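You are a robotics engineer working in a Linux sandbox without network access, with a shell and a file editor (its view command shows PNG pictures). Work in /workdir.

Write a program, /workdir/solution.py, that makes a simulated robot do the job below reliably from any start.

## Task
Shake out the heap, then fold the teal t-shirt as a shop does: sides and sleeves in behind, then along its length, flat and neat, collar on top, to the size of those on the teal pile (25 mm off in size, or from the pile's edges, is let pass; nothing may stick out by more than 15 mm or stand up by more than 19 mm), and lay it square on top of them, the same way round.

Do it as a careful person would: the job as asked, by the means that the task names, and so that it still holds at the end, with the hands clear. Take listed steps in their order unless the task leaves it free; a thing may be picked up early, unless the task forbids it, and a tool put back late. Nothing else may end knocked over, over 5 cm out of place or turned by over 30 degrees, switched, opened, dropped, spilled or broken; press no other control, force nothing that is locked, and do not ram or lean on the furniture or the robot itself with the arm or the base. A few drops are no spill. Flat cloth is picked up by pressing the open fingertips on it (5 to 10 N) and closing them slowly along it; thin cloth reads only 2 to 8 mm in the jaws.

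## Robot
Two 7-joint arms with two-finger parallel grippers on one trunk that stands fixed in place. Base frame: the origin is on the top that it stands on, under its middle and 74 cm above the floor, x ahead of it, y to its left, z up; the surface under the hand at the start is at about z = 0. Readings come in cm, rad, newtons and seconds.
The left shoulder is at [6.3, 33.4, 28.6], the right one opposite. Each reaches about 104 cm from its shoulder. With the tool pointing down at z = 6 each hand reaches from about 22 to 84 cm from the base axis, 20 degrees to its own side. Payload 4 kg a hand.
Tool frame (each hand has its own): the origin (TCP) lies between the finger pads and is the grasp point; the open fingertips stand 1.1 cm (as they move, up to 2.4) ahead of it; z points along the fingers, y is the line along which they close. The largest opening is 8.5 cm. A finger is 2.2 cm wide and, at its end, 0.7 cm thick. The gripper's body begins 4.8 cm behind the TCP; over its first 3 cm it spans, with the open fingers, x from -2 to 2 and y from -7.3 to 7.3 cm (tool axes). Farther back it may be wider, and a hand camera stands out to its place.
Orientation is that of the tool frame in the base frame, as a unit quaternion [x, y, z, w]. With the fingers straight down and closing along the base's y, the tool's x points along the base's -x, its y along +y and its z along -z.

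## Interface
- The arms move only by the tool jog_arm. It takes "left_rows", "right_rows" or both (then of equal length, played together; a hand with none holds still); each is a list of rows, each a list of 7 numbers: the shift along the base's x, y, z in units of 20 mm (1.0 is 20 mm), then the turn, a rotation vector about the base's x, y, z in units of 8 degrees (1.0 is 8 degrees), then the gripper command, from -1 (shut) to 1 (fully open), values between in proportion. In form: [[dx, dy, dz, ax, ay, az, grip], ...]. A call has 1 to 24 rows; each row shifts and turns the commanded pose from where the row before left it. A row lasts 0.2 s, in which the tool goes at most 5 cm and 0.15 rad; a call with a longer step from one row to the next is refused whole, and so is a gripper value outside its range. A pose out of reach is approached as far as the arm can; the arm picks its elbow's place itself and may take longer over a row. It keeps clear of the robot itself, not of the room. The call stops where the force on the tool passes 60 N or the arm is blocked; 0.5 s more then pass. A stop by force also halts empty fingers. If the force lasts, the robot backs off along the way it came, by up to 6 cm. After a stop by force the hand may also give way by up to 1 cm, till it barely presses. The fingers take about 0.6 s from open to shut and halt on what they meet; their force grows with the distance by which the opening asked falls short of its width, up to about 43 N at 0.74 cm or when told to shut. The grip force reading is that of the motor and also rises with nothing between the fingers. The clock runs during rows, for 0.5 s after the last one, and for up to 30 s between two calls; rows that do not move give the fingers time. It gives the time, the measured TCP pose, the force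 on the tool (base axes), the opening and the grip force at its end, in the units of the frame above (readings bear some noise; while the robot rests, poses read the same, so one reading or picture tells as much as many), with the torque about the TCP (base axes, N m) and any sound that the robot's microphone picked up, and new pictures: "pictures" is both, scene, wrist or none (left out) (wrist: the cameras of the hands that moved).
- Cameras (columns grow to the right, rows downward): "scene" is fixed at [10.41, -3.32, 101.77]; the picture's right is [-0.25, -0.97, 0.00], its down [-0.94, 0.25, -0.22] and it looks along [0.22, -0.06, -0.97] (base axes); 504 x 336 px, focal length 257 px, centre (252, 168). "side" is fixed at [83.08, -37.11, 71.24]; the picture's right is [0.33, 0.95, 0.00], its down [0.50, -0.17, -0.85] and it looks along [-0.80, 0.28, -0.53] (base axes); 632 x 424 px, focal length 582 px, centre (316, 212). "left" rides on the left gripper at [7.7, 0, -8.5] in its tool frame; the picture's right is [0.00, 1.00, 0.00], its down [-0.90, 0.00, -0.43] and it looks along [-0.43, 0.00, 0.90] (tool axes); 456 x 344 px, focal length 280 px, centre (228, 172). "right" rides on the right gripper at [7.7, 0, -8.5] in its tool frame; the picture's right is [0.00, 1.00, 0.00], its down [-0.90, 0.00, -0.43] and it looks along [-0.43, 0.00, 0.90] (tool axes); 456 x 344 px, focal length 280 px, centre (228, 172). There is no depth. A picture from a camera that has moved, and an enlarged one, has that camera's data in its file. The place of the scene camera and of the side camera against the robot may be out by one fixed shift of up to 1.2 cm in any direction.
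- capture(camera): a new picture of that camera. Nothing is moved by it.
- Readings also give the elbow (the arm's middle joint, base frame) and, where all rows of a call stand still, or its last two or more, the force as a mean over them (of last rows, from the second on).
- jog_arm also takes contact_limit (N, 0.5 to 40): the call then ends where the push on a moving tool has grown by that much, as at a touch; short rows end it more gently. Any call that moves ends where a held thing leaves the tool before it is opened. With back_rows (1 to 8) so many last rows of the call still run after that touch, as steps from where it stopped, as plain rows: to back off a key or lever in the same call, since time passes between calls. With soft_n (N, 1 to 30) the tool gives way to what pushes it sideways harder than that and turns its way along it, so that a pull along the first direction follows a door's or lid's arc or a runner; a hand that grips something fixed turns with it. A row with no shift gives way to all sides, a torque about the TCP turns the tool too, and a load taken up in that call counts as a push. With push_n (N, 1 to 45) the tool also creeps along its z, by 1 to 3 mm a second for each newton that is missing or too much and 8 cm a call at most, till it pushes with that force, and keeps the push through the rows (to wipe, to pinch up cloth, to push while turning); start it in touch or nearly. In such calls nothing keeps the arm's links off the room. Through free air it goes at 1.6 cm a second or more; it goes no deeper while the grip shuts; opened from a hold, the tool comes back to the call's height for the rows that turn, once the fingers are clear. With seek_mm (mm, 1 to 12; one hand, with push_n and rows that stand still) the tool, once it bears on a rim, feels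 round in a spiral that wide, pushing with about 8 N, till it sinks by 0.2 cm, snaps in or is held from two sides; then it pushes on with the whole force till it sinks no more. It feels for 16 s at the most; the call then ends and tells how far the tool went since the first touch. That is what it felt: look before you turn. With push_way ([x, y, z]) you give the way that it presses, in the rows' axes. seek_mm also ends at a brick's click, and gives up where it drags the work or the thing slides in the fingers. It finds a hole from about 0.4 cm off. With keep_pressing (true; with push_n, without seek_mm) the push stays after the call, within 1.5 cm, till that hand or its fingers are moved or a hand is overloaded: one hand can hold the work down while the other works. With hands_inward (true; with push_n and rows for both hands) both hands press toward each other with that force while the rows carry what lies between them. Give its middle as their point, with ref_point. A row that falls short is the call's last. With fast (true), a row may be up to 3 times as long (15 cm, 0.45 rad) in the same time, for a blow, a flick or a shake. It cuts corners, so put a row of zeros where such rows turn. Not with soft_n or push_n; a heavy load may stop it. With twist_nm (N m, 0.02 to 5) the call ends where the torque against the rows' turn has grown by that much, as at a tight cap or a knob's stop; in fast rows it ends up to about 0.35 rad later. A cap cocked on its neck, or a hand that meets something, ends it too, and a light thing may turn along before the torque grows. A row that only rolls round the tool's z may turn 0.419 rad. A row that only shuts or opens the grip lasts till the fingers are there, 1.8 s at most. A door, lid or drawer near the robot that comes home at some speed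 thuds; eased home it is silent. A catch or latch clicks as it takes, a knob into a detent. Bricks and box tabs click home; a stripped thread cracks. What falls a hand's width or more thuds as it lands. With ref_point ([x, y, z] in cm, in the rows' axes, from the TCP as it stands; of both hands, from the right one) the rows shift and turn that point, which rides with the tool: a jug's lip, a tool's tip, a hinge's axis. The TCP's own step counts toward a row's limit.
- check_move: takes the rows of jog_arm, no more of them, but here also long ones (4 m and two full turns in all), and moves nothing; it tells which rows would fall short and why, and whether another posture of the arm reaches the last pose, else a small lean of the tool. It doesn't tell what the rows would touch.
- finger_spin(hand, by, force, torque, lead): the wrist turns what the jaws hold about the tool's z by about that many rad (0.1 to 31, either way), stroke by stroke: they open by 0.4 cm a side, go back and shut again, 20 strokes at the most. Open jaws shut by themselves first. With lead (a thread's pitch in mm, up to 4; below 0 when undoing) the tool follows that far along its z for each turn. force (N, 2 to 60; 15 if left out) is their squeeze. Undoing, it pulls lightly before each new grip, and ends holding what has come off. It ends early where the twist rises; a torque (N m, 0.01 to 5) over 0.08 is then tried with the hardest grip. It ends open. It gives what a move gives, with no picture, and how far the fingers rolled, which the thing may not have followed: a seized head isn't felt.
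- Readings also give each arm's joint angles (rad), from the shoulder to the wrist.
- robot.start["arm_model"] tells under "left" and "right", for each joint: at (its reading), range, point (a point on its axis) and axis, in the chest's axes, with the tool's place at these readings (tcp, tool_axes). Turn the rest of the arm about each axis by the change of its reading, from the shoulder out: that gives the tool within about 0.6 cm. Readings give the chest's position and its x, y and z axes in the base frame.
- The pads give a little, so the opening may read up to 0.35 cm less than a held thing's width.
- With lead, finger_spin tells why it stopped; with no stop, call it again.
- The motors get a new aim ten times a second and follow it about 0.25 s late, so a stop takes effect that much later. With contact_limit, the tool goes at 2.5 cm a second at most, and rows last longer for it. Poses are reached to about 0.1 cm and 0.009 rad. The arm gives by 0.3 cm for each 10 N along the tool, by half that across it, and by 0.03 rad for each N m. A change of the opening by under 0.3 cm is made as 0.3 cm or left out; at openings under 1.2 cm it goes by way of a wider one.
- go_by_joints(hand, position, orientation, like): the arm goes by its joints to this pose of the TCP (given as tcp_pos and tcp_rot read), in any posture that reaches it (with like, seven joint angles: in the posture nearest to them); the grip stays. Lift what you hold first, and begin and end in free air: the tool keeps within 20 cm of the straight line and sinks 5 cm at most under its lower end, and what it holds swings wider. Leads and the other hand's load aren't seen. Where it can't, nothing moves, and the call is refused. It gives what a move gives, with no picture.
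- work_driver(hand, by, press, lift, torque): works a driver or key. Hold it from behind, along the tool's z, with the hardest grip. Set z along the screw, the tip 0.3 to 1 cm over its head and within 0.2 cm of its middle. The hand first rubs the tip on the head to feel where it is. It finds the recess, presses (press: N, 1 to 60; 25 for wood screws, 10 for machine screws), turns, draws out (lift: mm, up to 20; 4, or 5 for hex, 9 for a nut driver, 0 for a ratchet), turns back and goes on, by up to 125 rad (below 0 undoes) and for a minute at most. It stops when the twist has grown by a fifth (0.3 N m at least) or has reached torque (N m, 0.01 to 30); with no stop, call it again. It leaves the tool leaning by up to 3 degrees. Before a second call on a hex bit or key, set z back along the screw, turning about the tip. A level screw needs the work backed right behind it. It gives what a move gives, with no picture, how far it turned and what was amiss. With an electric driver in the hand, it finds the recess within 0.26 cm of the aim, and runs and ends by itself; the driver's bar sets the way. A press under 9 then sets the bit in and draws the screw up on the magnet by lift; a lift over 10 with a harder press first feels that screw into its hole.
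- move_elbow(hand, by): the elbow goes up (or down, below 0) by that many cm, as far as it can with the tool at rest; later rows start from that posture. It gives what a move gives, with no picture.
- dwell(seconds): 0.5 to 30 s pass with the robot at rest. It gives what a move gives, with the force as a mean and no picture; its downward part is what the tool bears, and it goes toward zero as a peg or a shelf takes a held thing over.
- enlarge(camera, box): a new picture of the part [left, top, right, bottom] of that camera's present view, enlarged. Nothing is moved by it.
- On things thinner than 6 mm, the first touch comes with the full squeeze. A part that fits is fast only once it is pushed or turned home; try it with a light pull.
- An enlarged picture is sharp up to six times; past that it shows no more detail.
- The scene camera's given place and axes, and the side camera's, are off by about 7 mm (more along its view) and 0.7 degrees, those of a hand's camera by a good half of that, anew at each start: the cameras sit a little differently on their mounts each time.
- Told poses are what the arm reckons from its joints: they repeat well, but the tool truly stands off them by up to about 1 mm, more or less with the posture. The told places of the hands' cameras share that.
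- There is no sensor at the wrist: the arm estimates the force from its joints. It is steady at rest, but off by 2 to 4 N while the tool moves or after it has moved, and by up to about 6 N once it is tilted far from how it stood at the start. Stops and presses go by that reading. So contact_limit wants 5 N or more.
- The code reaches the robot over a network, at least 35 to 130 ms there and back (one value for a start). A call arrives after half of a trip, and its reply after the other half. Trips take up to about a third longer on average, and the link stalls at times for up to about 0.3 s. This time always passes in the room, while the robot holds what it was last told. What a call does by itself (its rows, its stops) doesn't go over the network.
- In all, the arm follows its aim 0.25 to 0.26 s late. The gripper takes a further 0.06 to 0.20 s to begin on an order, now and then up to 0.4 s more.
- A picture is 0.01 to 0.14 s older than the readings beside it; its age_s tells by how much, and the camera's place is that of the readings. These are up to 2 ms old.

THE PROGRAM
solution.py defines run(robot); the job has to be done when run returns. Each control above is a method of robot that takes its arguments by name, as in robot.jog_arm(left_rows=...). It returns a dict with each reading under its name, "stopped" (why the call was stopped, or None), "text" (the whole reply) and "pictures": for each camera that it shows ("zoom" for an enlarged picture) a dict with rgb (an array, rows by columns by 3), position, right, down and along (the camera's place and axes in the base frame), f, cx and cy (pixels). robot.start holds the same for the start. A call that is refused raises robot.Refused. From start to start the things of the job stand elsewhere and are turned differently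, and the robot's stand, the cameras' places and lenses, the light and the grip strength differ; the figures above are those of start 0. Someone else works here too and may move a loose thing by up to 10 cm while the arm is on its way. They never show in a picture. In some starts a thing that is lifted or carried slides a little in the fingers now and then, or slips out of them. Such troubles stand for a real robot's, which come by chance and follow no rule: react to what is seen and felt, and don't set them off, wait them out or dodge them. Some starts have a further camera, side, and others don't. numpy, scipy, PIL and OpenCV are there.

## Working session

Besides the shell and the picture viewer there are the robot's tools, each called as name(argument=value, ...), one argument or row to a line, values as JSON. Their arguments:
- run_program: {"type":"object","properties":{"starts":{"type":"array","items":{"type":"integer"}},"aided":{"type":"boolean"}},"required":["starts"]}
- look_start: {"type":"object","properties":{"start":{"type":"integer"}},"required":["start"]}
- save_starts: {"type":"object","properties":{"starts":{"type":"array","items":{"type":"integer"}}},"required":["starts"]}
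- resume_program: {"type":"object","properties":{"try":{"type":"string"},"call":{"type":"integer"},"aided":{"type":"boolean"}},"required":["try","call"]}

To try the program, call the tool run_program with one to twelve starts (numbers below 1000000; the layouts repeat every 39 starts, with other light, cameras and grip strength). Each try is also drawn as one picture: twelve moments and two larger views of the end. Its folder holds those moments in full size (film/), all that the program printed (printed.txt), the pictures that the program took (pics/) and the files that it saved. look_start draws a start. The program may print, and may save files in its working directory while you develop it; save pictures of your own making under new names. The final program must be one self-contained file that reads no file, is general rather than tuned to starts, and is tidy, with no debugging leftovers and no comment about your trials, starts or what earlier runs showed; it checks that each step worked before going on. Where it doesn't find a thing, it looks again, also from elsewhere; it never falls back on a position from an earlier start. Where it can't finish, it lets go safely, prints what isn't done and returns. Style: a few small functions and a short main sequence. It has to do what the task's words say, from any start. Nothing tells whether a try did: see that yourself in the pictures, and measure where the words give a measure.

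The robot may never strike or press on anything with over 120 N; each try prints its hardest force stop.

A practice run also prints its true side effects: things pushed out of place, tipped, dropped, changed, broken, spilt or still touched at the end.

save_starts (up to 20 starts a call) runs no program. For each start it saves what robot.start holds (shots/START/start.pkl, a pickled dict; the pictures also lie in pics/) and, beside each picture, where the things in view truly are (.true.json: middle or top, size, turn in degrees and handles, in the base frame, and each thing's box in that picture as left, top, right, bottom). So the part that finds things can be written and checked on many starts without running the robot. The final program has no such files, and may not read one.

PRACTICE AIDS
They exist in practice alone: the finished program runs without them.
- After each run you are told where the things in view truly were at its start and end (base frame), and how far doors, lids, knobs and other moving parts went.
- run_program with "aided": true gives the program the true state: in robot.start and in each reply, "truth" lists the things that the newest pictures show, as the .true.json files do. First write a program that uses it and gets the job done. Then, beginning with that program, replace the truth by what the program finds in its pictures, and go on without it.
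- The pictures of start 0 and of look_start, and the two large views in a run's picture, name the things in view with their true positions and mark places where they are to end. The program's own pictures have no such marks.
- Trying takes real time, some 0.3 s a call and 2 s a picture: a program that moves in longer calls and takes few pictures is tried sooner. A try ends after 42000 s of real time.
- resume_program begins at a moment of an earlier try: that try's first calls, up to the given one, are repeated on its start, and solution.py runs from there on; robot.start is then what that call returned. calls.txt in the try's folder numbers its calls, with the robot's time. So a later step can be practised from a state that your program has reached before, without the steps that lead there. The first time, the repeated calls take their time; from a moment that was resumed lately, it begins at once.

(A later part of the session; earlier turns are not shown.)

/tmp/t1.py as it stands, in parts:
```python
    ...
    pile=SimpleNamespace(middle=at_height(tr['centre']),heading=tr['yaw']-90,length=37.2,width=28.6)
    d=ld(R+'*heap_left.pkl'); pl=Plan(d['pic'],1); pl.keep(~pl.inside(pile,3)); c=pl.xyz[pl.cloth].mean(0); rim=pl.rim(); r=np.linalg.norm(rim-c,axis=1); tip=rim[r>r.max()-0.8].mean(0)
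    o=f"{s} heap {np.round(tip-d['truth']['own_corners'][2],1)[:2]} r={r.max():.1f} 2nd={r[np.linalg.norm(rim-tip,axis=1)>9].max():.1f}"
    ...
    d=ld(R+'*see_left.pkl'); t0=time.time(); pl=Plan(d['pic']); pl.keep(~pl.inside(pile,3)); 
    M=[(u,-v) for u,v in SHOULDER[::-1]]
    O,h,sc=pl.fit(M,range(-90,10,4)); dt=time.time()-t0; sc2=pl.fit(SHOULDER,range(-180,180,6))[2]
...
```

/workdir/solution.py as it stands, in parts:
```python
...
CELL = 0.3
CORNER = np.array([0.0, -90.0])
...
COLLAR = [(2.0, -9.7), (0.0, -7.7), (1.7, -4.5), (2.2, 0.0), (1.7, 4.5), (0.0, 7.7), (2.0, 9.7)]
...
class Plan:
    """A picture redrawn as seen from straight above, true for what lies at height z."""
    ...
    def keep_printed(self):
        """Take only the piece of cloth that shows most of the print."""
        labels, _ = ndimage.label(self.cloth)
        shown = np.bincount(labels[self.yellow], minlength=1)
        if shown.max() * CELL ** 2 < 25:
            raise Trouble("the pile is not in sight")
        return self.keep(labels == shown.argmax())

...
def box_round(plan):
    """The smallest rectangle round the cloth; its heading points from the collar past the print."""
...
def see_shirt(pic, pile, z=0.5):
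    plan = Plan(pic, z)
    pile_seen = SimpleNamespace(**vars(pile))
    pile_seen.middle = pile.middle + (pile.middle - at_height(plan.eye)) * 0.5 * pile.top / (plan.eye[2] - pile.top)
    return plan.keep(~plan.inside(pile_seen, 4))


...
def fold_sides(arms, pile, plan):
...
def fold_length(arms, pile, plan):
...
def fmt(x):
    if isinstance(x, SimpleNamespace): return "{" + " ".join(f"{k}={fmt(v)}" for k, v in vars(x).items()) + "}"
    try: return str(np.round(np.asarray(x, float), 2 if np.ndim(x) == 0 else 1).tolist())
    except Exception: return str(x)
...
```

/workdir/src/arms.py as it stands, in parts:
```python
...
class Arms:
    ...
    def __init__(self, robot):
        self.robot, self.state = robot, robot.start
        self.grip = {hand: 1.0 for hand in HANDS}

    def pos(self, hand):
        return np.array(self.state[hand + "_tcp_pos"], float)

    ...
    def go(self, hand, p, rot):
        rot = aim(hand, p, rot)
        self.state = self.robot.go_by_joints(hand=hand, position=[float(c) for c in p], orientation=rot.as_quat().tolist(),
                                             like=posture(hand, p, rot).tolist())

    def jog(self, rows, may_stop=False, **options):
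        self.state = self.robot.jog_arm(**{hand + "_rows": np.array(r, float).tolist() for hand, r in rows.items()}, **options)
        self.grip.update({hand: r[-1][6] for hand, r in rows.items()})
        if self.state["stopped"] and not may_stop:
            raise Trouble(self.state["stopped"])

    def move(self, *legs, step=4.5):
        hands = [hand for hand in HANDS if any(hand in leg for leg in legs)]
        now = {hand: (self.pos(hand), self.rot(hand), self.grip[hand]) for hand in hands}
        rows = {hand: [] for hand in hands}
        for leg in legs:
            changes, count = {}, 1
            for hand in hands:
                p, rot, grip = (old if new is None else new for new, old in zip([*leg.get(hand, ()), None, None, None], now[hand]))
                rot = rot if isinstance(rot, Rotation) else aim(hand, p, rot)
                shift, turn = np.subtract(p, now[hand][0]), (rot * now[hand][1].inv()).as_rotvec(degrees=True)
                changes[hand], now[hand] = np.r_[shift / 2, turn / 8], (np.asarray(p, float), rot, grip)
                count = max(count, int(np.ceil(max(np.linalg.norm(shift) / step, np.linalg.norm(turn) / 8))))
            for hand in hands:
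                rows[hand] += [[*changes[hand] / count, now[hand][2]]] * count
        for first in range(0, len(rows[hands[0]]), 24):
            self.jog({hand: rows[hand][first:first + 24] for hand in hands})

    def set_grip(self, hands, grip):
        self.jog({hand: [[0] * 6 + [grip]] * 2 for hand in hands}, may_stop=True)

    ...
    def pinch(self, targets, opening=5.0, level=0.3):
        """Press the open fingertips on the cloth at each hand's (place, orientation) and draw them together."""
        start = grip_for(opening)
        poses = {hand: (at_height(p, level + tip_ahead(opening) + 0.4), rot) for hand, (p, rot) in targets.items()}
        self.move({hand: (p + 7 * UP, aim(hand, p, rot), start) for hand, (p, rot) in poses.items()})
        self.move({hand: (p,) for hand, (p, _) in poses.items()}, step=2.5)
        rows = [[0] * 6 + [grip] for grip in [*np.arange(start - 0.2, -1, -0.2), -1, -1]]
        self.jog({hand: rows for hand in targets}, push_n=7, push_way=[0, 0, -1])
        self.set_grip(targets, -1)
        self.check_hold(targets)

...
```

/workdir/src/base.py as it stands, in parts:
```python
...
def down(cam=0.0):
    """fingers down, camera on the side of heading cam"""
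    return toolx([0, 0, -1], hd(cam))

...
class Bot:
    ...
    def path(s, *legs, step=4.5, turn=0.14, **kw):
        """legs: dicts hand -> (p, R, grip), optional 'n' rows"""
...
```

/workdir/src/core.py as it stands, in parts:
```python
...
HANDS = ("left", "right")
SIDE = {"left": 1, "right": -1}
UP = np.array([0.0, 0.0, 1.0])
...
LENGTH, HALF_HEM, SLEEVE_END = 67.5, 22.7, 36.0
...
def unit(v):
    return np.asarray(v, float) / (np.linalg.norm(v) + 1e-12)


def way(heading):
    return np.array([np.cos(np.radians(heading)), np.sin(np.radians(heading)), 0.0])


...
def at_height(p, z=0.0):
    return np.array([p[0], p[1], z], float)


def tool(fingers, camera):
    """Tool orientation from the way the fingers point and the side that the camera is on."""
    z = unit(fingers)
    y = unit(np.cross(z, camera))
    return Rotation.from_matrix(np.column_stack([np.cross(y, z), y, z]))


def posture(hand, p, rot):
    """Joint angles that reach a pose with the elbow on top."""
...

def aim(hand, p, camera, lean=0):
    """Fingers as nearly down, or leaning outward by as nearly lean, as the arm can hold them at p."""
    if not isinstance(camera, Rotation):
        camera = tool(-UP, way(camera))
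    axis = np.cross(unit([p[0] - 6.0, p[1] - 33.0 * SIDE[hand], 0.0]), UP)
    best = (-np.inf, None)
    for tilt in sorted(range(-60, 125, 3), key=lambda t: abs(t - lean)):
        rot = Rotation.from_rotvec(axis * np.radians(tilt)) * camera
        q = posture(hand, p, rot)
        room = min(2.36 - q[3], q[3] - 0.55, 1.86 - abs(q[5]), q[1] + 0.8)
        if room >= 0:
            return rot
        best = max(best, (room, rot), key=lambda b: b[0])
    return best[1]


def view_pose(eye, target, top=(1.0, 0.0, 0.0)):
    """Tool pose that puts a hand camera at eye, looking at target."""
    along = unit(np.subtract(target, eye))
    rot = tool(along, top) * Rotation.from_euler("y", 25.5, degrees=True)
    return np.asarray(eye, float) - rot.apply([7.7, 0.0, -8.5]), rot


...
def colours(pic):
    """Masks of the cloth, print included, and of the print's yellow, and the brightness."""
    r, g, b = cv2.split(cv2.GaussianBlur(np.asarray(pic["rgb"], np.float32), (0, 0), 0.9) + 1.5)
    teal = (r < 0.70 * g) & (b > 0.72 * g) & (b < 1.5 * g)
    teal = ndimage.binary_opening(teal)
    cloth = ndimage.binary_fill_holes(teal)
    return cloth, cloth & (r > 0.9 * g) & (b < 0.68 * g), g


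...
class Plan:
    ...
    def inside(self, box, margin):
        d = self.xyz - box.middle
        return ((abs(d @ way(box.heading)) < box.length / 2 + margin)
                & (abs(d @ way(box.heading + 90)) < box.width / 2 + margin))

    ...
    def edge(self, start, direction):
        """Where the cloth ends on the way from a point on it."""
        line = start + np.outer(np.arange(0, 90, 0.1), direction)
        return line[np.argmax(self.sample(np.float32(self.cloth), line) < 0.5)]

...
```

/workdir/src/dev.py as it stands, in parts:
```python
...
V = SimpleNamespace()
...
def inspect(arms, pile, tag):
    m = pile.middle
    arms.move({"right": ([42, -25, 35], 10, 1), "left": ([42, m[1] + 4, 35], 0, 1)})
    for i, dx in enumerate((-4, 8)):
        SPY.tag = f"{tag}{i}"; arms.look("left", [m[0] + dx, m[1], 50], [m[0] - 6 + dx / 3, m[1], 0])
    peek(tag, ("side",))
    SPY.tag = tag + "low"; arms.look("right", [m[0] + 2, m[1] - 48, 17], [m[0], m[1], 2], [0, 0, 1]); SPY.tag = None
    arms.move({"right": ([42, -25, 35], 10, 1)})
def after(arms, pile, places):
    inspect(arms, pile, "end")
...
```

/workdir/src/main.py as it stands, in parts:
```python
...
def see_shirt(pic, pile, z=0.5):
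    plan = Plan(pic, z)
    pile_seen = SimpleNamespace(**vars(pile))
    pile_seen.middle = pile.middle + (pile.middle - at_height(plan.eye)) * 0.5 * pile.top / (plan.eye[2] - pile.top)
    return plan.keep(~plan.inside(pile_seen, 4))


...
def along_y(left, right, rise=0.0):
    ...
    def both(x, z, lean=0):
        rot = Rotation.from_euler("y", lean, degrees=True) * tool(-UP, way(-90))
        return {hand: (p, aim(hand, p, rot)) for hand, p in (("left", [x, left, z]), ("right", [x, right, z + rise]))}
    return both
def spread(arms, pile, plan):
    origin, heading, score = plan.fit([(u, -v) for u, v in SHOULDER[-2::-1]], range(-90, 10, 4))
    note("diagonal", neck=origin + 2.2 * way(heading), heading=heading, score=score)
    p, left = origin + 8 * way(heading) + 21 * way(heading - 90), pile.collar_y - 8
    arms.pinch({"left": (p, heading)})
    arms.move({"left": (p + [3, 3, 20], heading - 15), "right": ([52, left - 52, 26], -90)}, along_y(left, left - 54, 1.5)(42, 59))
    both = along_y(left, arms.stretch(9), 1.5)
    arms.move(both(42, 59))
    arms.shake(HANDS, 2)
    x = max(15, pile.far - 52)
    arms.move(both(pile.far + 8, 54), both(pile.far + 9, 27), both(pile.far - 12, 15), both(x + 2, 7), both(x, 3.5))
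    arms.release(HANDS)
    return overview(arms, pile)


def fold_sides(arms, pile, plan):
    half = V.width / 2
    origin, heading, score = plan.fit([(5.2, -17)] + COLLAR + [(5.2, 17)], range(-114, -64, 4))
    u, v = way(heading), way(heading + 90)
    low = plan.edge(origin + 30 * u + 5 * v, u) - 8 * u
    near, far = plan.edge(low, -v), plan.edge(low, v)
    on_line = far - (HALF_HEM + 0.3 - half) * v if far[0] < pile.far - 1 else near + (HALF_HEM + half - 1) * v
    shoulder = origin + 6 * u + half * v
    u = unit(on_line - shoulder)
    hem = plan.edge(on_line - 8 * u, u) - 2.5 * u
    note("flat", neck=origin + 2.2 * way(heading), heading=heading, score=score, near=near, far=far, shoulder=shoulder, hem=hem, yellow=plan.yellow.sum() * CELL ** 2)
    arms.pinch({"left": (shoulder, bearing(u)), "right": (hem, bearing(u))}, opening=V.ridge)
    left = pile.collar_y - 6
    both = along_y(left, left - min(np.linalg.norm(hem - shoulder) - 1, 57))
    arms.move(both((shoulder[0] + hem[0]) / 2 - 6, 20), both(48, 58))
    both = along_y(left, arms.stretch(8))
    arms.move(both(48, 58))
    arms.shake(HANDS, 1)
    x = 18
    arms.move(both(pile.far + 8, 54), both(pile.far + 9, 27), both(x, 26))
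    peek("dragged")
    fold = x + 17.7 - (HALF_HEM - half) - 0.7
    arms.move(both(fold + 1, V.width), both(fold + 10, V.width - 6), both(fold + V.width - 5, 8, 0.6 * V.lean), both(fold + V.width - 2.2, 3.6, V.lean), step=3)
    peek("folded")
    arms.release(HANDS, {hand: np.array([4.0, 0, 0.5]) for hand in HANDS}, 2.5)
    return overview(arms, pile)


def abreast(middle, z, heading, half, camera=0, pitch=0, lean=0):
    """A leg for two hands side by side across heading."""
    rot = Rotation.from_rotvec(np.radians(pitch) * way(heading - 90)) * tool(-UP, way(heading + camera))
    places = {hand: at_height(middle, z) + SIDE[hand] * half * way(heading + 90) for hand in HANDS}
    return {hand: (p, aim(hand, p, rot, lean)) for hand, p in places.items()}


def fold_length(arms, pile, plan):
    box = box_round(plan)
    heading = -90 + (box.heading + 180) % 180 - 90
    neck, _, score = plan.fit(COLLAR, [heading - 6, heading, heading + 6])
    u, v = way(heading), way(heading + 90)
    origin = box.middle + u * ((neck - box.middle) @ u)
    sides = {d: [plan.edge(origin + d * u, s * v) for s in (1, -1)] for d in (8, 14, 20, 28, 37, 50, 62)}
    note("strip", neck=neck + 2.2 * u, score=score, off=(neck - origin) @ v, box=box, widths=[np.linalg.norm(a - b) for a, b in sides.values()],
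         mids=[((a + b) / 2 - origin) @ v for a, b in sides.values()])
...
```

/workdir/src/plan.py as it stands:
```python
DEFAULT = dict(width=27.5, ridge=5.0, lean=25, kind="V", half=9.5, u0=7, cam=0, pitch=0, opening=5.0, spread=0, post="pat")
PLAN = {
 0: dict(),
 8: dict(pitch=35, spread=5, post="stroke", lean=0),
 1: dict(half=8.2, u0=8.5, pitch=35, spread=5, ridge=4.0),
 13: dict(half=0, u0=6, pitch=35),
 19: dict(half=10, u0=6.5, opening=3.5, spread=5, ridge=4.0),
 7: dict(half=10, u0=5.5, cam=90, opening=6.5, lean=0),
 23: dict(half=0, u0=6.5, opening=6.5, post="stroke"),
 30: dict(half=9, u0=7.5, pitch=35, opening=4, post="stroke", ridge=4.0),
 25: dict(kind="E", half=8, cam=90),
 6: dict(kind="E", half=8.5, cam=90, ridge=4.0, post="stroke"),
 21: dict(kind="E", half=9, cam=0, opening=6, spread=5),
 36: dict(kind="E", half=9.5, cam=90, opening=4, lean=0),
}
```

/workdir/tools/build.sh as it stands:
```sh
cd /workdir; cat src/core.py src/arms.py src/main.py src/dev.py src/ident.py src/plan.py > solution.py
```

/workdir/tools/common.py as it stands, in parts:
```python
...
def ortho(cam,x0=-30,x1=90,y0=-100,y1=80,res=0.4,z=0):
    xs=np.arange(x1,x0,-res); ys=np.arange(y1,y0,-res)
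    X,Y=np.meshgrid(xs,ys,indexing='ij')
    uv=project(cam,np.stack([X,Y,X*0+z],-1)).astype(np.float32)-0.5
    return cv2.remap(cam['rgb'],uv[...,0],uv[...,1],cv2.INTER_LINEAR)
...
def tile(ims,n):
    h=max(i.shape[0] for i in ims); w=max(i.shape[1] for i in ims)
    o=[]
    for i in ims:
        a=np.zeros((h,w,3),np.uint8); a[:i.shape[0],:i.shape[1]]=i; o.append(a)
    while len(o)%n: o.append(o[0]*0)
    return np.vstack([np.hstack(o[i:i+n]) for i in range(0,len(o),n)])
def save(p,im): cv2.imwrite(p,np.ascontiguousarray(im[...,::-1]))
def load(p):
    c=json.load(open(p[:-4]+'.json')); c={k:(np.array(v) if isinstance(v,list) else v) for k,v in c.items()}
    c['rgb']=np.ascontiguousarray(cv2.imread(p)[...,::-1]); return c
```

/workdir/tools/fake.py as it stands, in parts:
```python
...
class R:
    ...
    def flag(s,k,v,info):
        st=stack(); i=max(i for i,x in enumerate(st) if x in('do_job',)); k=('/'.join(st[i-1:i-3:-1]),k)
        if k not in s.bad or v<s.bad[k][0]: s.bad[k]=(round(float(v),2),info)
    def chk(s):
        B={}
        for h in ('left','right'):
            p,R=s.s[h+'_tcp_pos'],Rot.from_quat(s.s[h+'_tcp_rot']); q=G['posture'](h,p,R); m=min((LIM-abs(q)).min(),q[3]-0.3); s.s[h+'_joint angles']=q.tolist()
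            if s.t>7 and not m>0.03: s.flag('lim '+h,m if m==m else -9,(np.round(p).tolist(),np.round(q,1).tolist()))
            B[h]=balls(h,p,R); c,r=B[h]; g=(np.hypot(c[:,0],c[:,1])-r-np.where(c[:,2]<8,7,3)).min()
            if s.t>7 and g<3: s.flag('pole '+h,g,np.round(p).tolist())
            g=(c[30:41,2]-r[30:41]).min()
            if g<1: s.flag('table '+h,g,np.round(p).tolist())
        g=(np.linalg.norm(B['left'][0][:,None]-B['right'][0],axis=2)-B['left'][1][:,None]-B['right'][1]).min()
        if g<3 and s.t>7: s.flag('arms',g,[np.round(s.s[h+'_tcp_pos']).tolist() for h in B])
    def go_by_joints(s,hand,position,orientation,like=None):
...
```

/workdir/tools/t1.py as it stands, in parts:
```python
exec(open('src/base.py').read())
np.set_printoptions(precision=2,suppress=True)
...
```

```bash
cd /workdir; python - <<'E'
s=open('src/core.py').read()
old=s[s.index('def aim('):s.index('def view_pose')]
new='''def aim(hand, p, rot, lean=0, level=False):
    """The orientation nearest to rot, leant outward by lean, that the arm can hold at p.

    rot may be the camera's heading, for fingers that point down. With level, the jaws' line stays as it is if it can.
    """
    rot = rot if isinstance(rot, Rotation) else tool(-UP, way(rot))
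    outward = np.cross(unit([p[0] - 6.0, p[1] - 33.0 * SIDE[hand], 0.0]), UP)
    tilts = [(rot.apply([0, 1, 0]), t) for t in sorted(range(-45, 46, 3), key=abs) if level]
    tilts += [(outward, t) for t in sorted(range(-60, 125, 3), key=lambda t: abs(t - lean))]
    best = (-np.inf, None)
    for axis, tilt in tilts:
        tilted = Rotation.from_rotvec(axis * np.radians(tilt)) * rot
        q = posture(hand, p, tilted)
        room = min(2.38 - q[3], q[3] - 0.52, 1.92 - abs(q[5]), q[1] + 0.8)
        if room >= 0:
            return tilted
        best = max(best, (room, tilted), key=lambda b: b[0])
    return best[1]


'''
s=s.replace(old,new); open('src/core.py','w').write(s)
s=open('src/arms.py').read()
s=s.replace('''        self.grip = {hand: 1.0 for hand in HANDS}
''','''        self.grip = {hand: 1.0 for hand in HANDS}
        self.wish = {hand: self.rot(hand) for hand in HANDS}
''')
s=s.replace('''        rot = aim(hand, p, rot)
        self.state''','''        self.wish[hand], rot = rot, aim(hand, p, rot)
        self.state''')
old=s[s.index('    def move('):s.index('    def set_grip')]
new='''    def move(self, *legs, step=4.5):
        hands = [hand for hand in HANDS if any(hand in leg for leg in legs)]
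        now = {hand: (self.pos(hand), self.rot(hand), self.grip[hand]) for hand in hands}
        rows = {hand: [] for hand in hands}
        for leg in legs:
            changes, count = {}, 1
            for hand in hands:
                before = (now[hand][0], self.wish[hand], now[hand][2])
                p, self.wish[hand], grip = (*leg.get(hand, ()), *before[len(leg.get(hand, ())):])
                rot = aim(hand, p, self.wish[hand])
                shift, turn = np.subtract(p, now[hand][0]), (rot * now[hand][1].inv()).as_rotvec(degrees=True)
                changes[hand], now[hand] = np.r_[shift / 2, turn / 8], (np.asarray(p, float), rot, grip)
                count = max(count, int(np.ceil(max(np.linalg.norm(shift) / step, np.linalg.norm(turn) / 8))))
            for hand in hands:
                rows[hand] += [[*changes[hand] / count, now[hand][2]]] * count
        for first in range(0, len(rows[hands[0]]), 24):
            self.jog({hand: rows[hand][first:first + 24] for hand in hands})

'''
s=s.replace(old,new)
s=s.replace("aim(hand, p, rot), start)","aim(hand, p, rot, level=True), start)")
open('src/arms.py','w').write(s)
s=open('src/main.py').read()
old=s[s.index('def abreast'):s.index('def fold_length')]
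new='''def abreast(middle, z, heading, half, camera=0, pitch=0, lean=0):
    """A leg for two hands side by side across heading."""
    rot = Rotation.from_rotvec(np.radians(pitch) * way(heading - 90)) * tool(-UP, way(heading + camera))
    leg = {}
    for hand in HANDS:
        p = at_height(middle, z) + SIDE[hand] * half * way(heading + 90)
        splay = Rotation.from_rotvec(np.radians(22 if camera and hand == "right" else 0) * way(heading))
        leg[hand] = (p, aim(hand, p, splay * rot, lean) if lean else splay * rot)
    return leg


'''
s=s.replace(old,new)
s=s.replace('''        return {hand: (p, aim(hand, p, rot)) for hand, p in (("left", [x, left, z]), ("right", [x, right, z + rise]))}''','''        return {"left": ([x, left, z], rot), "right": ([x, right, z + rise], rot)}''')
open('src/main.py','w').write(s)
s=open('src/dev.py').read()
s=s.replace("[m[0] + 2, m[1] - 48, 17], [m[0], m[1], 2], [0, 0, 1])","[m[0] + 2, m[1] - 46, 11], [m[0], m[1], 2], [0, 0, -1])")
s=s.replace('''    SPY.tag = tag + "low";''','''    arms.move({"right": ([m[0] + 2, m[1] - 44, 26], tool([0, 0.5, -1], [0, -1, 0]))})
    SPY.tag = tag + "low";''')
s=s.replace('''    arms.move({"right": ([42, -25, 35], 10, 1)})
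def after''','''    arms.move({"right": ([42, -25, 35], -20, 1)})
def after''')
open('src/dev.py','w').write(s)
E
sh tools/build.sh; python tools/fake.py 0 8 1 13 19 7 23 30 25 6 21 36; python - <<'E'
import sys; sys.path.insert(0,'src')
from core import *
r=Rotation.from_rotvec(np.radians(35)*way(-90-90))*tool(-UP,way(-90)); print('pitch fingers',r.apply([0,0,1]))
r=Rotation.from_euler('y',25,degrees=True)*tool(-UP,way(-90)); print('lean fingers',r.apply([0,0,1]))
r=Rotation.from_rotvec(np.radians(22)*way(0))*tool(-UP,way(90)); print('splay fingers',r.apply([0,0,1]))
E
```

```text
start 0 time 175 fold_length
start 8 time 199 fold_length
start 1 time 181 fold_length
    ('fold_length/pinch', 'arms') (2.4, [[48.0, -4.0, 10.0], [32.0, -4.0, 10.0]])
    ('fold_length/move', 'arms') (2.4, [[42.0, 39.0, 15.0], [42.0, 22.0, 15.0]])
    ('fold_length/jog', 'arms') (2.4, [[40.0, 39.0, 8.0], [40.0, 22.0, 8.0]])
    ('fold_length/release', 'arms') (2.4, [[40.0, 39.0, 8.0], [40.0, 22.0, 8.0]])
    ('after/move', 'arms') (2.4, [[42.0, 39.0, 18.0], [42.0, 22.0, 18.0]])
    ('after/jog', 'arms') (2.4, [[42.0, 39.0, 8.0], [42.0, 22.0, 9.0]])
start 13 time 197 fold_length
start 19 time 180 fold_length
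start 7 time 180 fold_length
start 23 time 179 fold_length
start 30 time 175 fold_length
start 25 time 196 fold_length
    ('fold_length/pinch', 'arms') (-2.47, [[48.0, -27.0, 10.0], [32.0, -27.0, 10.0]])
    ('fold_length/move', 'arms') (-1.25, [[48.0, -26.0, 8.0], [32.0, -26.0, 8.0]])
start 6 time 177 fold_length
    ('fold_length/pinch', 'arms') (0.71, [[48.0, -23.0, 10.0], [31.0, -23.0, 10.0]])
    ('fold_length/move', 'arms') (1.01, [[48.0, -22.0, 7.0], [31.0, -22.0, 7.0]])
start 21 time 174 fold_length
start 36 time 175 fold_length
    ('fold_length/pinch', 'arms') (1.1, [[49.0, -41.0, 3.0], [30.0, -41.0, 3.0]])
    ('fold_length/move', 'arms') (1.64, [[49.0, -40.0, 8.0], [30.0, -40.0, 8.0]])
pitch fingers [ 1.11022302e-16 -5.73576436e-01 -8.19152044e-01]
lean fingers [-4.22618262e-01  2.77555756e-17 -9.06307787e-01]
splay fingers [ 0.          0.37460659 -0.92718385]
```

```bash
cd /workdir; python - <<'E'
s=open('tools/fake.py').read()
s=s.replace("""        g=(np.linalg.norm(B['left'][0][:,None]-B['right'][0],axis=2)-B['left'][1][:,None]-B['right'][1]).min()
        if g<3 and s.t>7: s.flag('arms',g,[np.round(s.s[h+'_tcp_pos']).tolist() for h in B])""","""        g=(np.linalg.norm(B['left'][0][:,None]-B['right'][0],axis=2)-B['left'][1][:,None]-B['right'][1]); ij=np.unravel_index(g.argmin(),g.shape); g=g.min()
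        if g<3 and s.t>7: s.flag('arms',g,[np.round(s.s[h+'_tcp_pos']).tolist() for h in B]+[int(i) for i in ij])""")
open('tools/fake.py','w').write(s)
s=open('src/main.py').read()
s=s.replace("    x = 18\n","    x = np.clip(pile.far - 44, 18, V.xmax)\n")
open('src/main.py','w').write(s)
s=open('src/plan.py').read()
s=s.replace("DEFAULT = dict(","DEFAULT = dict(xmax=20, ").replace('kind="E",','kind="E", xmax=25,')
open('src/plan.py','w').write(s)
E
sh tools/build.sh; python tools/fake.py 1 25 6 21 36
```

```text
start 1 time 180 fold_length
    ('fold_length/pinch', 'arms') (2.4, [[50.0, -3.0, 3.0], [34.0, -3.0, 3.0], 42, 43])
    ('fold_length/move', 'arms') (2.4, [[42.0, 39.0, 14.0], [42.0, 22.0, 14.0], 42, 43])
    ('fold_length/jog', 'arms') (2.4, [[40.0, 39.0, 8.0], [40.0, 22.0, 8.0], 42, 43])
    ('fold_length/release', 'arms') (2.4, [[40.0, 39.0, 8.0], [40.0, 22.0, 8.0], 42, 43])
    ('after/move', 'arms') (2.4, [[47.0, 38.0, 16.0], [47.0, 22.0, 16.0], 42, 43])
    ('after/jog', 'arms') (2.4, [[47.0, 38.0, 9.0], [47.0, 22.0, 8.0], 42, 43])
start 25 time 196 fold_length
    ('fold_length/pinch', 'arms') (-2.47, [[48.0, -27.0, 10.0], [32.0, -27.0, 10.0], 28, 29])
    ('fold_length/move', 'arms') (-1.26, [[48.0, -25.0, 8.0], [32.0, -25.0, 8.0], 38, 40])
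start 6 time 176 fold_length
    ('fold_length/pinch', 'arms') (0.56, [[55.0, -23.0, 10.0], [38.0, -23.0, 10.0], 37, 40])
    ('fold_length/move', 'arms') (1.22, [[55.0, -22.0, 8.0], [38.0, -22.0, 8.0], 37, 40])
start 21 time 174 fold_length
start 36 time 174 fold_length
    ('fold_length/pinch', 'arms') (2.79, [[56.0, -41.0, 10.0], [37.0, -41.0, 10.0], 37, 40])
```

```bash
cd /workdir; sed -i 's/ 25: dict(kind="E", xmax=25, half=8, cam=90),/ 25: dict(kind="E", xmax=25, half=8.3, cam=0),/; s/half=8.5, cam=90/half=9.4, cam=90/; s/half=9, cam=0, opening=6/half=9.5, cam=0, opening=6/; s/half=9.5, cam=90, opening=4/half=10, cam=90, opening=4/' src/plan.py; sh tools/build.sh; python tools/fake.py 25 6 21 36
cat > /tmp/t2.py <<'E'
import sys,glob,pickle,time,os; sys.path.insert(0,'tools')
from common import *
exec(open('solution.py').read())
def note(tag,**k): print('   ',tag," ".join(f"{a}={fmt(b)}" for a,b in k.items()))
ld=lambda p:pickle.load(open(glob.glob(p)[0],'rb'))
class Stop(Exception): pass
class A:
    def pinch(s,t,*a,**k): s.t=t; raise Stop
vars(V).update(DEFAULT); ims=[]
def show(pic,pts):
    im=ortho(pic,5,80,-80,25,0.25)
    for p in pts: cv2.circle(im,(int((25-p[1])*4),int((80-p[0])*4)),3,(255,0,0),-1)
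    ims.append(im)
for s in (0,1,5,6,7,12,23,28,34):
    R=f'runs/007_start{s}/'; tr=json.load(open(f'shots/{s}/pics/000_scene.true.json'))['things'][1]
    pile=SimpleNamespace(middle=at_height(tr['centre']),heading=tr['yaw']-90,length=37.2,width=28.6,top=3.9,far=57+5*np.ceil((tr['centre'][0]-37.5)/5),collar_y=tr['centre'][1]-23)
    d=ld(R+'*flat1_right.pkl'); a=A(); print(s,'truth',d['truth']['neck'],d['truth']['own_corners'][:2])
    try: fold_sides(a,pile,see_shirt(d['pic'],pile))
    except Stop: show(d['pic'],[p for p,_ in a.t.values()])
    if s in (0,6,23,28):
        d=ld(R+'*strip_right.pkl'); print('   truth',d['truth']['neck'])
        try: fold_length(a,pile,see_shirt(d['pic'],pile))
        except Stop: show(d['pic'],[p for p,_ in a.t.values()])
    if s in (0,1,5,7,23,34):
        d=ld(R+'*end_left.pkl')
        try: print('   pile',fmt(box_round(Plan(d['pic'],3.2).keep_printed())),tr['centre'],tr['yaw'])
        except Trouble as e: print(e)
save('view/a.png',tile(ims,4))
E
python /tmp/t2.py
```

```text
start 25 time 195 fold_length
    ('fold_length/pinch', 'arms') (1.36, [[48.0, -27.0, 10.0], [32.0, -27.0, 10.0], 26, 29])
    ('fold_length/move', 'arms') (2.5, [[48.0, -25.0, 8.0], [32.0, -25.0, 8.0], 42, 43])
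start 6 time 176 fold_length
    ('fold_length/pinch', 'arms') (1.16, [[56.0, -23.0, 10.0], [38.0, -23.0, 10.0], 37, 40])
    ('fold_length/move', 'arms') (1.94, [[56.0, -22.0, 8.0], [38.0, -22.0, 8.0], 37, 40])
start 21 time 174 fold_length
start 36 time 174 fold_length
0 truth [37.5, -2.3, 0.2] [[15.5, -67.3, 0.9], [55.4, -66.8, 1.4]]
    flat neck=[36.5, -3.0, 0.0] heading=-87.57 score=0.96 near=[19.0, -58.1, 0.0] far=[56.6, -56.5, 0.0] shoulder=[50.4, -6.2, 0.0] hem=[54.9, -61.7, 0.0] yellow=57.15
   truth [51.1, 0.8, 0.2]
    strip neck=[35.8, 0.5, 0.0] score=0.22 off=-8.78 box={middle=[44.5, -31.0, 0.0] heading=90.0 length=66.9 width=25.5} widths=[24.4, 25.0, 24.7, 25.9, 25.6, 24.7, 24.4] mids=[0.5, 0.2, 0.0, 0.0, -0.1, -0.2, -0.1]
   pile {middle=[37.9, 20.8, 0.0] heading=-2.53 length=38.26 width=34.77} [36.9, 24.4, 2.9] 90.0
1 truth [41.4, 6.2, 0.2] [[20.6, -60.3, 0.3], [62.7, -59.0, 0.8]]
    flat neck=[41.4, 5.8, 0.0] heading=-88.16 score=0.97 near=[20.2, -51.6, 0.0] far=[64.4, -50.2, 0.0] shoulder=[55.3, 2.4, 0.0] hem=[55.2, -56.5, 0.0] yellow=35.37
   pile {middle=[50.7, 30.7, 0.0] heading=0.0 length=35.4 width=28.5} [50.3, 30.3, 2.9] 89.0
5 truth [42.7, 14.9, 0.2] [[19.6, -49.3, 0.5], [59.8, -51.7, 0.5]]
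    flat neck=[57.5, 11.6, 0.0] heading=-109.32 score=0.76 near=[17.8, -32.6, 0.0] far=[61.4, -47.9, 0.0] shoulder=[69.2, 3.5, 0.0] hem=[51.5, -48.3, 0.0] yellow=42.66
   pile {middle=[43.4, 42.5, 0.0] heading=6.08 length=46.98 width=33.9} [48.3, 39.8, 2.9] 94.0
6 truth [42.5, 15.7, 0.2] [[20.2, -49.0, 0.2], [62.6, -48.6, 1.3]]
    flat neck=[62.6, 9.8, 0.0] heading=-112.4 score=0.31 near=[19.0, -27.8, 0.0] far=[63.8, -46.3, 0.0] shoulder=[73.9, 1.0, 0.0] hem=[54.2, -45.0, 0.0] yellow=51.75
   truth [48.7, 15.1, 0.2]
    strip neck=[48.7, 15.3, 0.0] score=0.92 off=-2.81 box={middle=[50.6, -17.3, 0.0] heading=88.49 length=68.4 width=30.05} widths=[29.8, 29.3, 27.7, 27.1, 27.1, 27.8, 28.0] mids=[-0.1, -0.5, -1.0, -1.5, -1.3, -0.6, 0.8]
7 truth [38.3, 5.7, 0.2] [[15.0, -58.3, 0.2], [57.0, -59.0, 1.3]]
    flat neck=[38.3, 4.4, 0.0] heading=-88.95 score=0.78 near=[16.6, -49.8, 0.0] far=[59.0, -49.0, 0.0] shoulder=[52.1, 0.9, 0.0] hem=[49.4, -55.3, 0.0] yellow=51.03
the pile is not in sight
12 truth [37.4, 5.0, 0.2] [[15.2, -59.2, 0.2], [56.3, -59.6, 1.5]]
    flat neck=[51.2, 1.5, 0.0] heading=-111.34 score=0.68 near=[14.8, -41.6, 0.0] far=[56.6, -57.9, 0.0] shoulder=[62.6, -7.0, 0.0] hem=[47.7, -55.7, 0.0] yellow=46.8
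23 truth [41.9, -3.9, 0.2] [[21.1, -68.0, 0.2], [61.9, -68.1, 1.4]]
    flat neck=[41.7, -5.1, 0.0] heading=-90.08 score=0.93 near=[20.5, -60.0, 0.0] far=[63.2, -60.0, 0.0] shoulder=[55.4, -8.9, 0.0] hem=[53.8, -66.1, 0.0] yellow=52.92
   truth [56.4, -4.5, 0.2]
    strip neck=[56.3, -6.2, 0.0] score=0.97 off=0.17 box={middle=[55.4, -37.8, 0.0] heading=88.57 length=68.0 width=32.1} widths=[31.4, 30.1, 28.3, 27.7, 28.0, 29.5, 30.7] mids=[-0.3, -1.1, -1.8, -2.2, -2.2, -0.8, 0.3]
   pile {middle=[49.5, 21.6, 0.0] heading=7.79 length=39.5 width=32.7} [50.3, 20.2, 2.9] 92.0
28 truth [38.4, -0.5, 0.2] [[16.8, -65.0, 0.4], [57.5, -65.3, 1.4]]
    flat neck=[53.1, -4.1, 0.0] heading=-109.22 score=0.59 near=[14.2, -48.2, 0.0] far=[58.4, -63.6, 0.0] shoulder=[64.8, -12.2, 0.0] hem=[48.9, -62.9, 0.0] yellow=55.71
   truth [51.6, 0.7, 0.2]
    strip neck=[65.4, -3.9, 0.0] score=0.2 off=14.53 box={middle=[50.5, -32.1, 0.0] heading=89.41 length=67.6 width=31.6} widths=[30.4, 28.6, 27.4, 27.1, 28.6, 29.5, 29.2] mids=[-0.1, -1.5, -2.0, -2.4, -1.6, -0.0, 1.4]
34 truth [40.2, -3.9, 0.2] [[19.1, -68.2, 0.2], [60.1, -67.8, 1.2]]
    flat neck=[39.8, -4.0, 0.0] heading=-87.3 score=0.9 near=[19.3, -59.3, 0.0] far=[61.7, -57.3, 0.0] shoulder=[53.8, -7.2, 0.0] hem=[52.3, -64.0, 0.0] yellow=50.49
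the pile is not in sight
```

View /workdir/view/a.png

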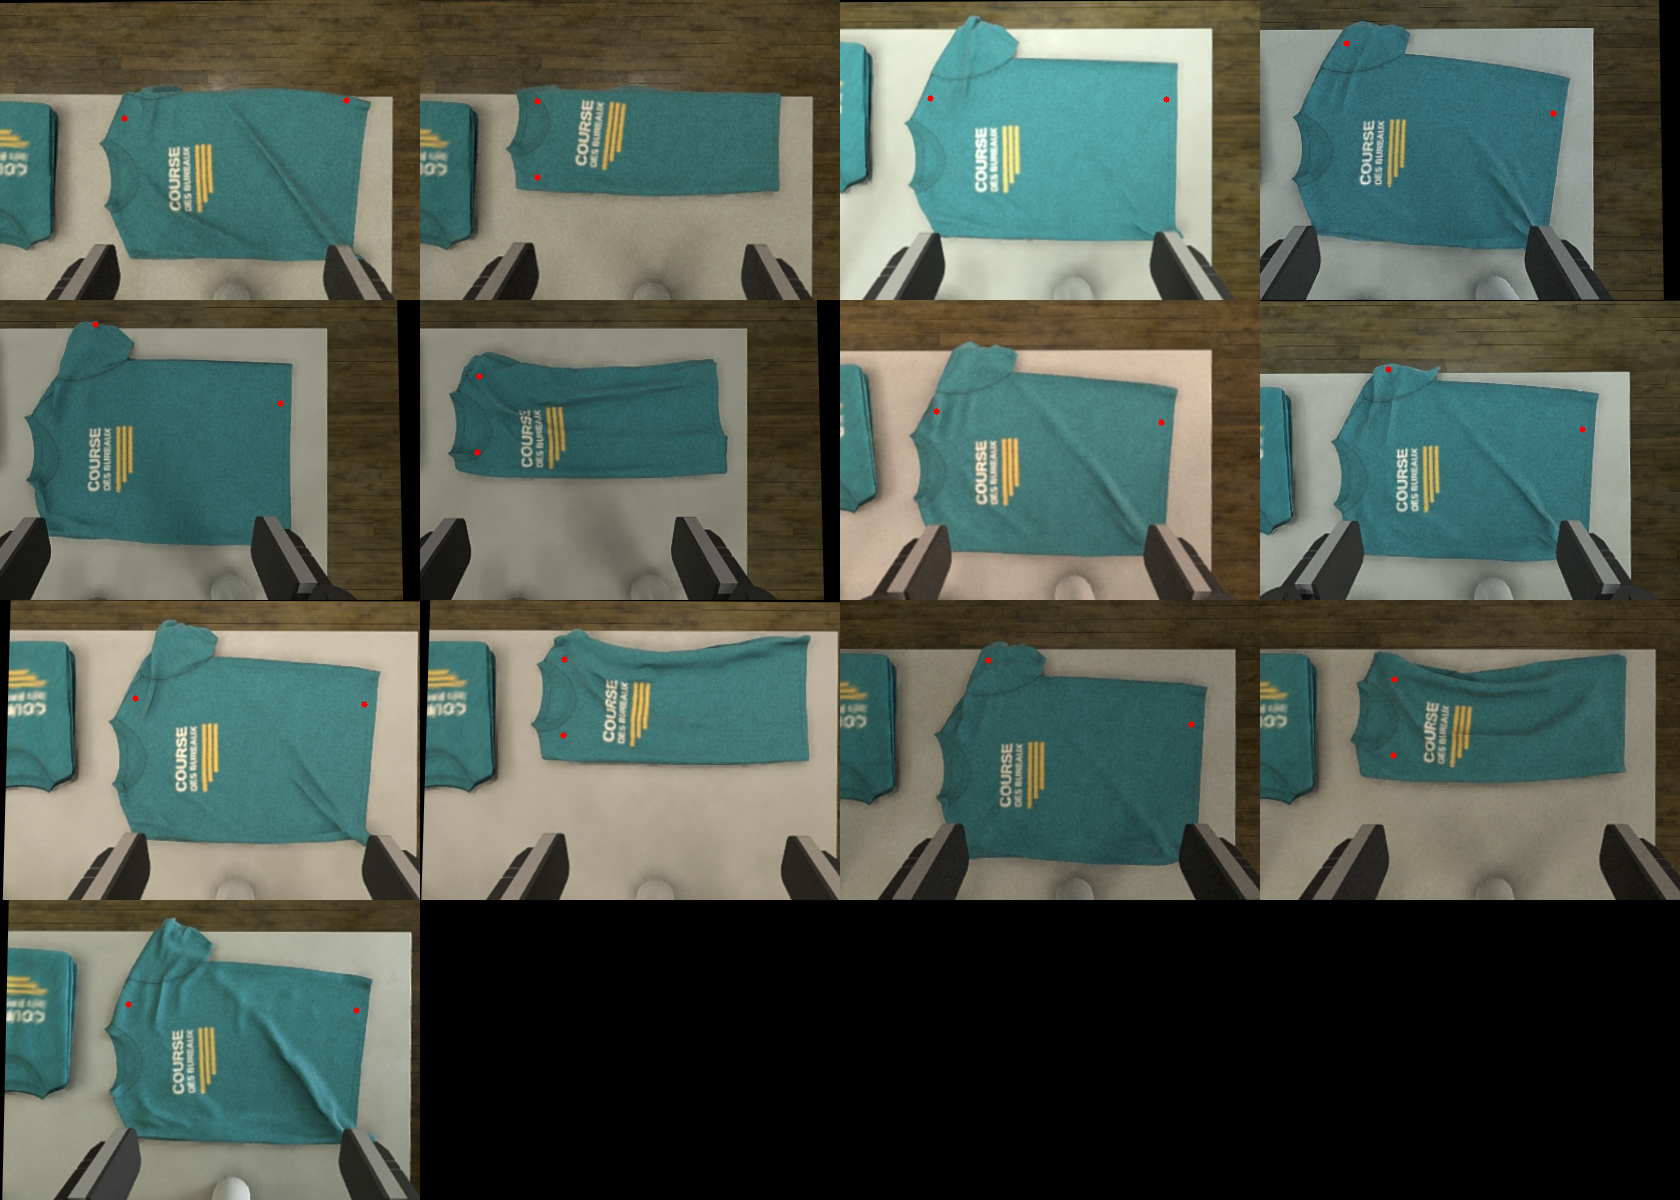

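```bash
cd /workdir; python - <<'E'
s=open('src/core.py').read()
s=s.replace("cloth & (r > 0.9 * g) & (b < 0.68 * g), g","cloth & (r > 1.25 * b) & (g > 1.15 * b), g")
open('src/core.py','w').write(s)
s=open('src/main.py').read()
s=s.replace("plan.inside(pile_seen, 4)","plan.inside(pile_seen, 1.5)")
s=s.replace('''    near, far = plan.edge(low, -v), plan.edge(low, v)
    on_line = far - (HALF_HEM + 0.3 - half) * v if far[0] < pile.far - 1 else near + (HALF_HEM + half - 1) * v
''','''    far = plan.edge(low, v)
    on_line = far - (HALF_HEM + 0.3 - half) * v
''').replace("near=near, ","").replace("max(15, pile.far - 52)","max(14, pile.far - 52)")
open('src/main.py','w').write(s)
E
sh tools/build.sh; python /tmp/t2.py | cut -c1-200 | grep -v pile; sed -i "s/pl.keep(~pl.inside(pile,3))/pl.keep(~pl.inside(pile,2))/g; s/SHOULDER\[::-1\]/SHOULDER[-2::-1]/" /tmp/t1.py; python /tmp/t1.py | sed 's/tip.*D/D/'
```

```text
0 truth [37.5, -2.3, 0.2] [[15.5, -67.3, 0.9], [55.4, -66.8, 1.4]]
    flat neck=[36.5, -3.0, 0.0] heading=-87.57 score=0.96 far=[56.6, -56.5, 0.0] shoulder=[50.4, -6.2, 0.0] hem=[47.0, -63.1, 0.0] yellow=61.47
   truth [51.1, 0.8, 0.2]
    strip neck=[35.8, 0.5, 0.0] score=0.22 off=-8.78 box={middle=[44.5, -31.0, 0.0] heading=90.0 length=66.9 width=25.5} widths=[24.4, 25.0, 24.7, 25.9, 25.6, 24.7, 24.4] mids=[0.5, 0.2, 0.0, 0.0, -0.
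1 truth [41.4, 6.2, 0.2] [[20.6, -60.3, 0.3], [62.7, -59.0, 0.8]]
    flat neck=[41.4, 5.8, 0.0] heading=-88.16 score=0.97 far=[64.4, -50.2, 0.0] shoulder=[55.3, 2.4, 0.0] hem=[55.2, -56.5, 0.0] yellow=51.39
5 truth [42.7, 14.9, 0.2] [[19.6, -49.3, 0.5], [59.8, -51.7, 0.5]]
    flat neck=[57.5, 11.6, 0.0] heading=-109.32 score=0.76 far=[61.4, -47.9, 0.0] shoulder=[69.2, 3.5, 0.0] hem=[51.5, -48.3, 0.0] yellow=52.11
6 truth [42.5, 15.7, 0.2] [[20.2, -49.0, 0.2], [62.6, -48.6, 1.3]]
    flat neck=[62.6, 9.8, 0.0] heading=-112.4 score=0.31 far=[63.8, -46.3, 0.0] shoulder=[73.9, 1.0, 0.0] hem=[54.2, -45.0, 0.0] yellow=59.13
   truth [48.7, 15.1, 0.2]
    strip neck=[48.7, 15.3, 0.0] score=0.92 off=-2.81 box={middle=[50.6, -17.3, 0.0] heading=88.49 length=68.4 width=30.05} widths=[29.8, 29.3, 27.7, 27.1, 27.1, 27.8, 28.0] mids=[-0.1, -0.5, -1.0, -1
7 truth [38.3, 5.7, 0.2] [[15.0, -58.3, 0.2], [57.0, -59.0, 1.3]]
    flat neck=[38.3, 4.4, 0.0] heading=-88.95 score=0.78 far=[59.0, -49.0, 0.0] shoulder=[52.1, 0.9, 0.0] hem=[49.4, -55.3, 0.0] yellow=59.85
12 truth [37.4, 5.0, 0.2] [[15.2, -59.2, 0.2], [56.3, -59.6, 1.5]]
    flat neck=[51.2, 1.5, 0.0] heading=-111.34 score=0.68 far=[56.6, -57.9, 0.0] shoulder=[62.6, -7.0, 0.0] hem=[47.7, -55.7, 0.0] yellow=51.3
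23 truth [41.9, -3.9, 0.2] [[21.1, -68.0, 0.2], [61.9, -68.1, 1.4]]
    flat neck=[41.7, -5.1, 0.0] heading=-90.08 score=0.93 far=[63.2, -60.0, 0.0] shoulder=[55.4, -8.9, 0.0] hem=[53.8, -66.1, 0.0] yellow=59.76
   truth [56.4, -4.5, 0.2]
    strip neck=[56.3, -6.2, 0.0] score=0.97 off=0.17 box={middle=[55.4, -37.8, 0.0] heading=88.57 length=68.0 width=32.1} widths=[31.4, 30.1, 28.3, 27.7, 28.0, 29.5, 30.7] mids=[-0.3, -1.1, -1.8, -2.2
28 truth [38.4, -0.5, 0.2] [[16.8, -65.0, 0.4], [57.5, -65.3, 1.4]]
    flat neck=[53.1, -4.1, 0.0] heading=-109.22 score=0.59 far=[58.4, -63.6, 0.0] shoulder=[64.8, -12.2, 0.0] hem=[48.9, -62.9, 0.0] yellow=58.41
   truth [51.6, 0.7, 0.2]
    strip neck=[65.4, -3.9, 0.0] score=0.2 off=14.53 box={middle=[50.5, -32.1, 0.0] heading=89.41 length=67.6 width=31.6} widths=[30.4, 28.6, 27.4, 27.1, 28.6, 29.5, 29.2] mids=[-0.1, -1.5, -2.0, -2.4
34 truth [40.2, -3.9, 0.2] [[19.1, -68.2, 0.2], [60.1, -67.8, 1.2]]
    flat neck=[39.8, -4.0, 0.0] heading=-87.3 score=0.9 far=[61.7, -57.3, 0.0] shoulder=[53.8, -7.2, 0.0] hem=[52.3, -64.0, 0.0] yellow=55.62
0 heap [-1.7  1.3] r=15.9 2nd=14.0 D [ 0.3 -0. ] h=-38 sc=0.94/0.47 y=4 0.05s far=57.0 right=-72.9
1 heap [-1.5  1.2] r=16.0 2nd=14.2 D [-0.4 -0.2] h=-41 sc=0.94/0.37 y=35 0.05s far=72.9 right=-67.8
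3 heap [-1.1  1.1] r=15.4 2nd=13.7 D [7.1 7.4] h=-41 sc=0.54/0.24 y=46 0.05s far=72.3 right=-57.9
5 heap [-0.7  1.1] r=15.8 2nd=14.0 D [1.1 0.4] h=-34 sc=0.97/0.61 y=40 0.05s far=72.9 right=-58.2
6 heap [-2.   1.7] r=16.2 2nd=14.2 D [-0.6  0. ] h=-43 sc=0.91/0.46 y=53 0.05s far=73.2 right=-56.7
7 heap [-0.8  0.9] r=15.4 2nd=13.7 D [ 0.1 -0.4] h=-39 sc=0.94/0.41 y=29 0.05s far=67.5 right=-67.8
9 heap [-1.4  0.7] r=15.7 2nd=13.8 D [-0.4 -0.7] h=-40 sc=0.94/0.46 y=27 0.05s far=67.2 right=-72.9
12 heap [-0.7  1.3] r=15.7 2nd=13.8 D [ 0.3 -0.1] h=-38 sc=0.94/0.43 y=16 0.05s far=61.8 right=-67.5
16 heap [-1.1  0.9] r=15.6 2nd=13.9 D [ 0.1 -0.4] h=-39 sc=0.94/0.38 y=24 0.05s far=72.6 right=-67.8
23 heap [-0.4  0.9] r=15.7 2nd=13.8 D [ 0.4 -0.6] h=-41 sc=0.93/0.38 y=55 0.05s far=72.3 right=-79.2
28 heap [-1.2  0.8] r=16.1 2nd=14.0 D [-0.3 -0.9] h=-38 sc=0.97/0.40 y=40 0.05s far=67.8 right=-73.8
34 heap [-0.7  1.5] r=15.9 2nd=13.9 D [ 0.  -0.3] h=-40 sc=0.95/0.40 y=48 0.05s far=72.0 right=-77.7
```

```bash
cd /workdir; cat > /tmp/t3.py <<'E'
import sys,glob,pickle,time,os; sys.path.insert(0,'tools')
from common import *
exec(open('solution.py').read())
ld=lambda p:pickle.load(open(glob.glob(p)[0],'rb'))
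ims=[]
for s in (0,1,5,6,7,12,23,28,34):
    R=f'runs/007_start{s}/'; tr=json.load(open(f'shots/{s}/pics/000_scene.true.json'))['things'][1]
    pile=SimpleNamespace(middle=at_height(tr['centre']),heading=tr['yaw']-90,length=37.2,width=28.6,top=3.9)
    d=ld(R+'*flat1_right.pkl'); pl=see_shirt(d['pic'],pile); N=np.array(d['truth']['neck'])
    im=np.dstack([pl.light*0.8]*3).astype(np.uint8); im[pl.cloth]=(0,110,110); im[~pl.seen]=(90,0,90); im=cv2.resize(im,None,fx=2,fy=2,interpolation=0)
    c=lambda p:(int(2*(p[1]-CORNER[1])/CELL+1),int(2*(p[0]-CORNER[0])/CELL+1))
    cv2.polylines(im,[np.array([c(N+(u-2.2)*way(-90)+v*way(0)) for u,v in [(5.2,-17)]+COLLAR+[(5.2,17)]])],False,(255,0,0),1)
    x,y=c(N); ims.append(im[y-180:y+180,x-160:x+100][::-1,::-1])
save('view/a.png',tile(ims,5))
E
python /tmp/t3.py
```

```text
(no output)
```

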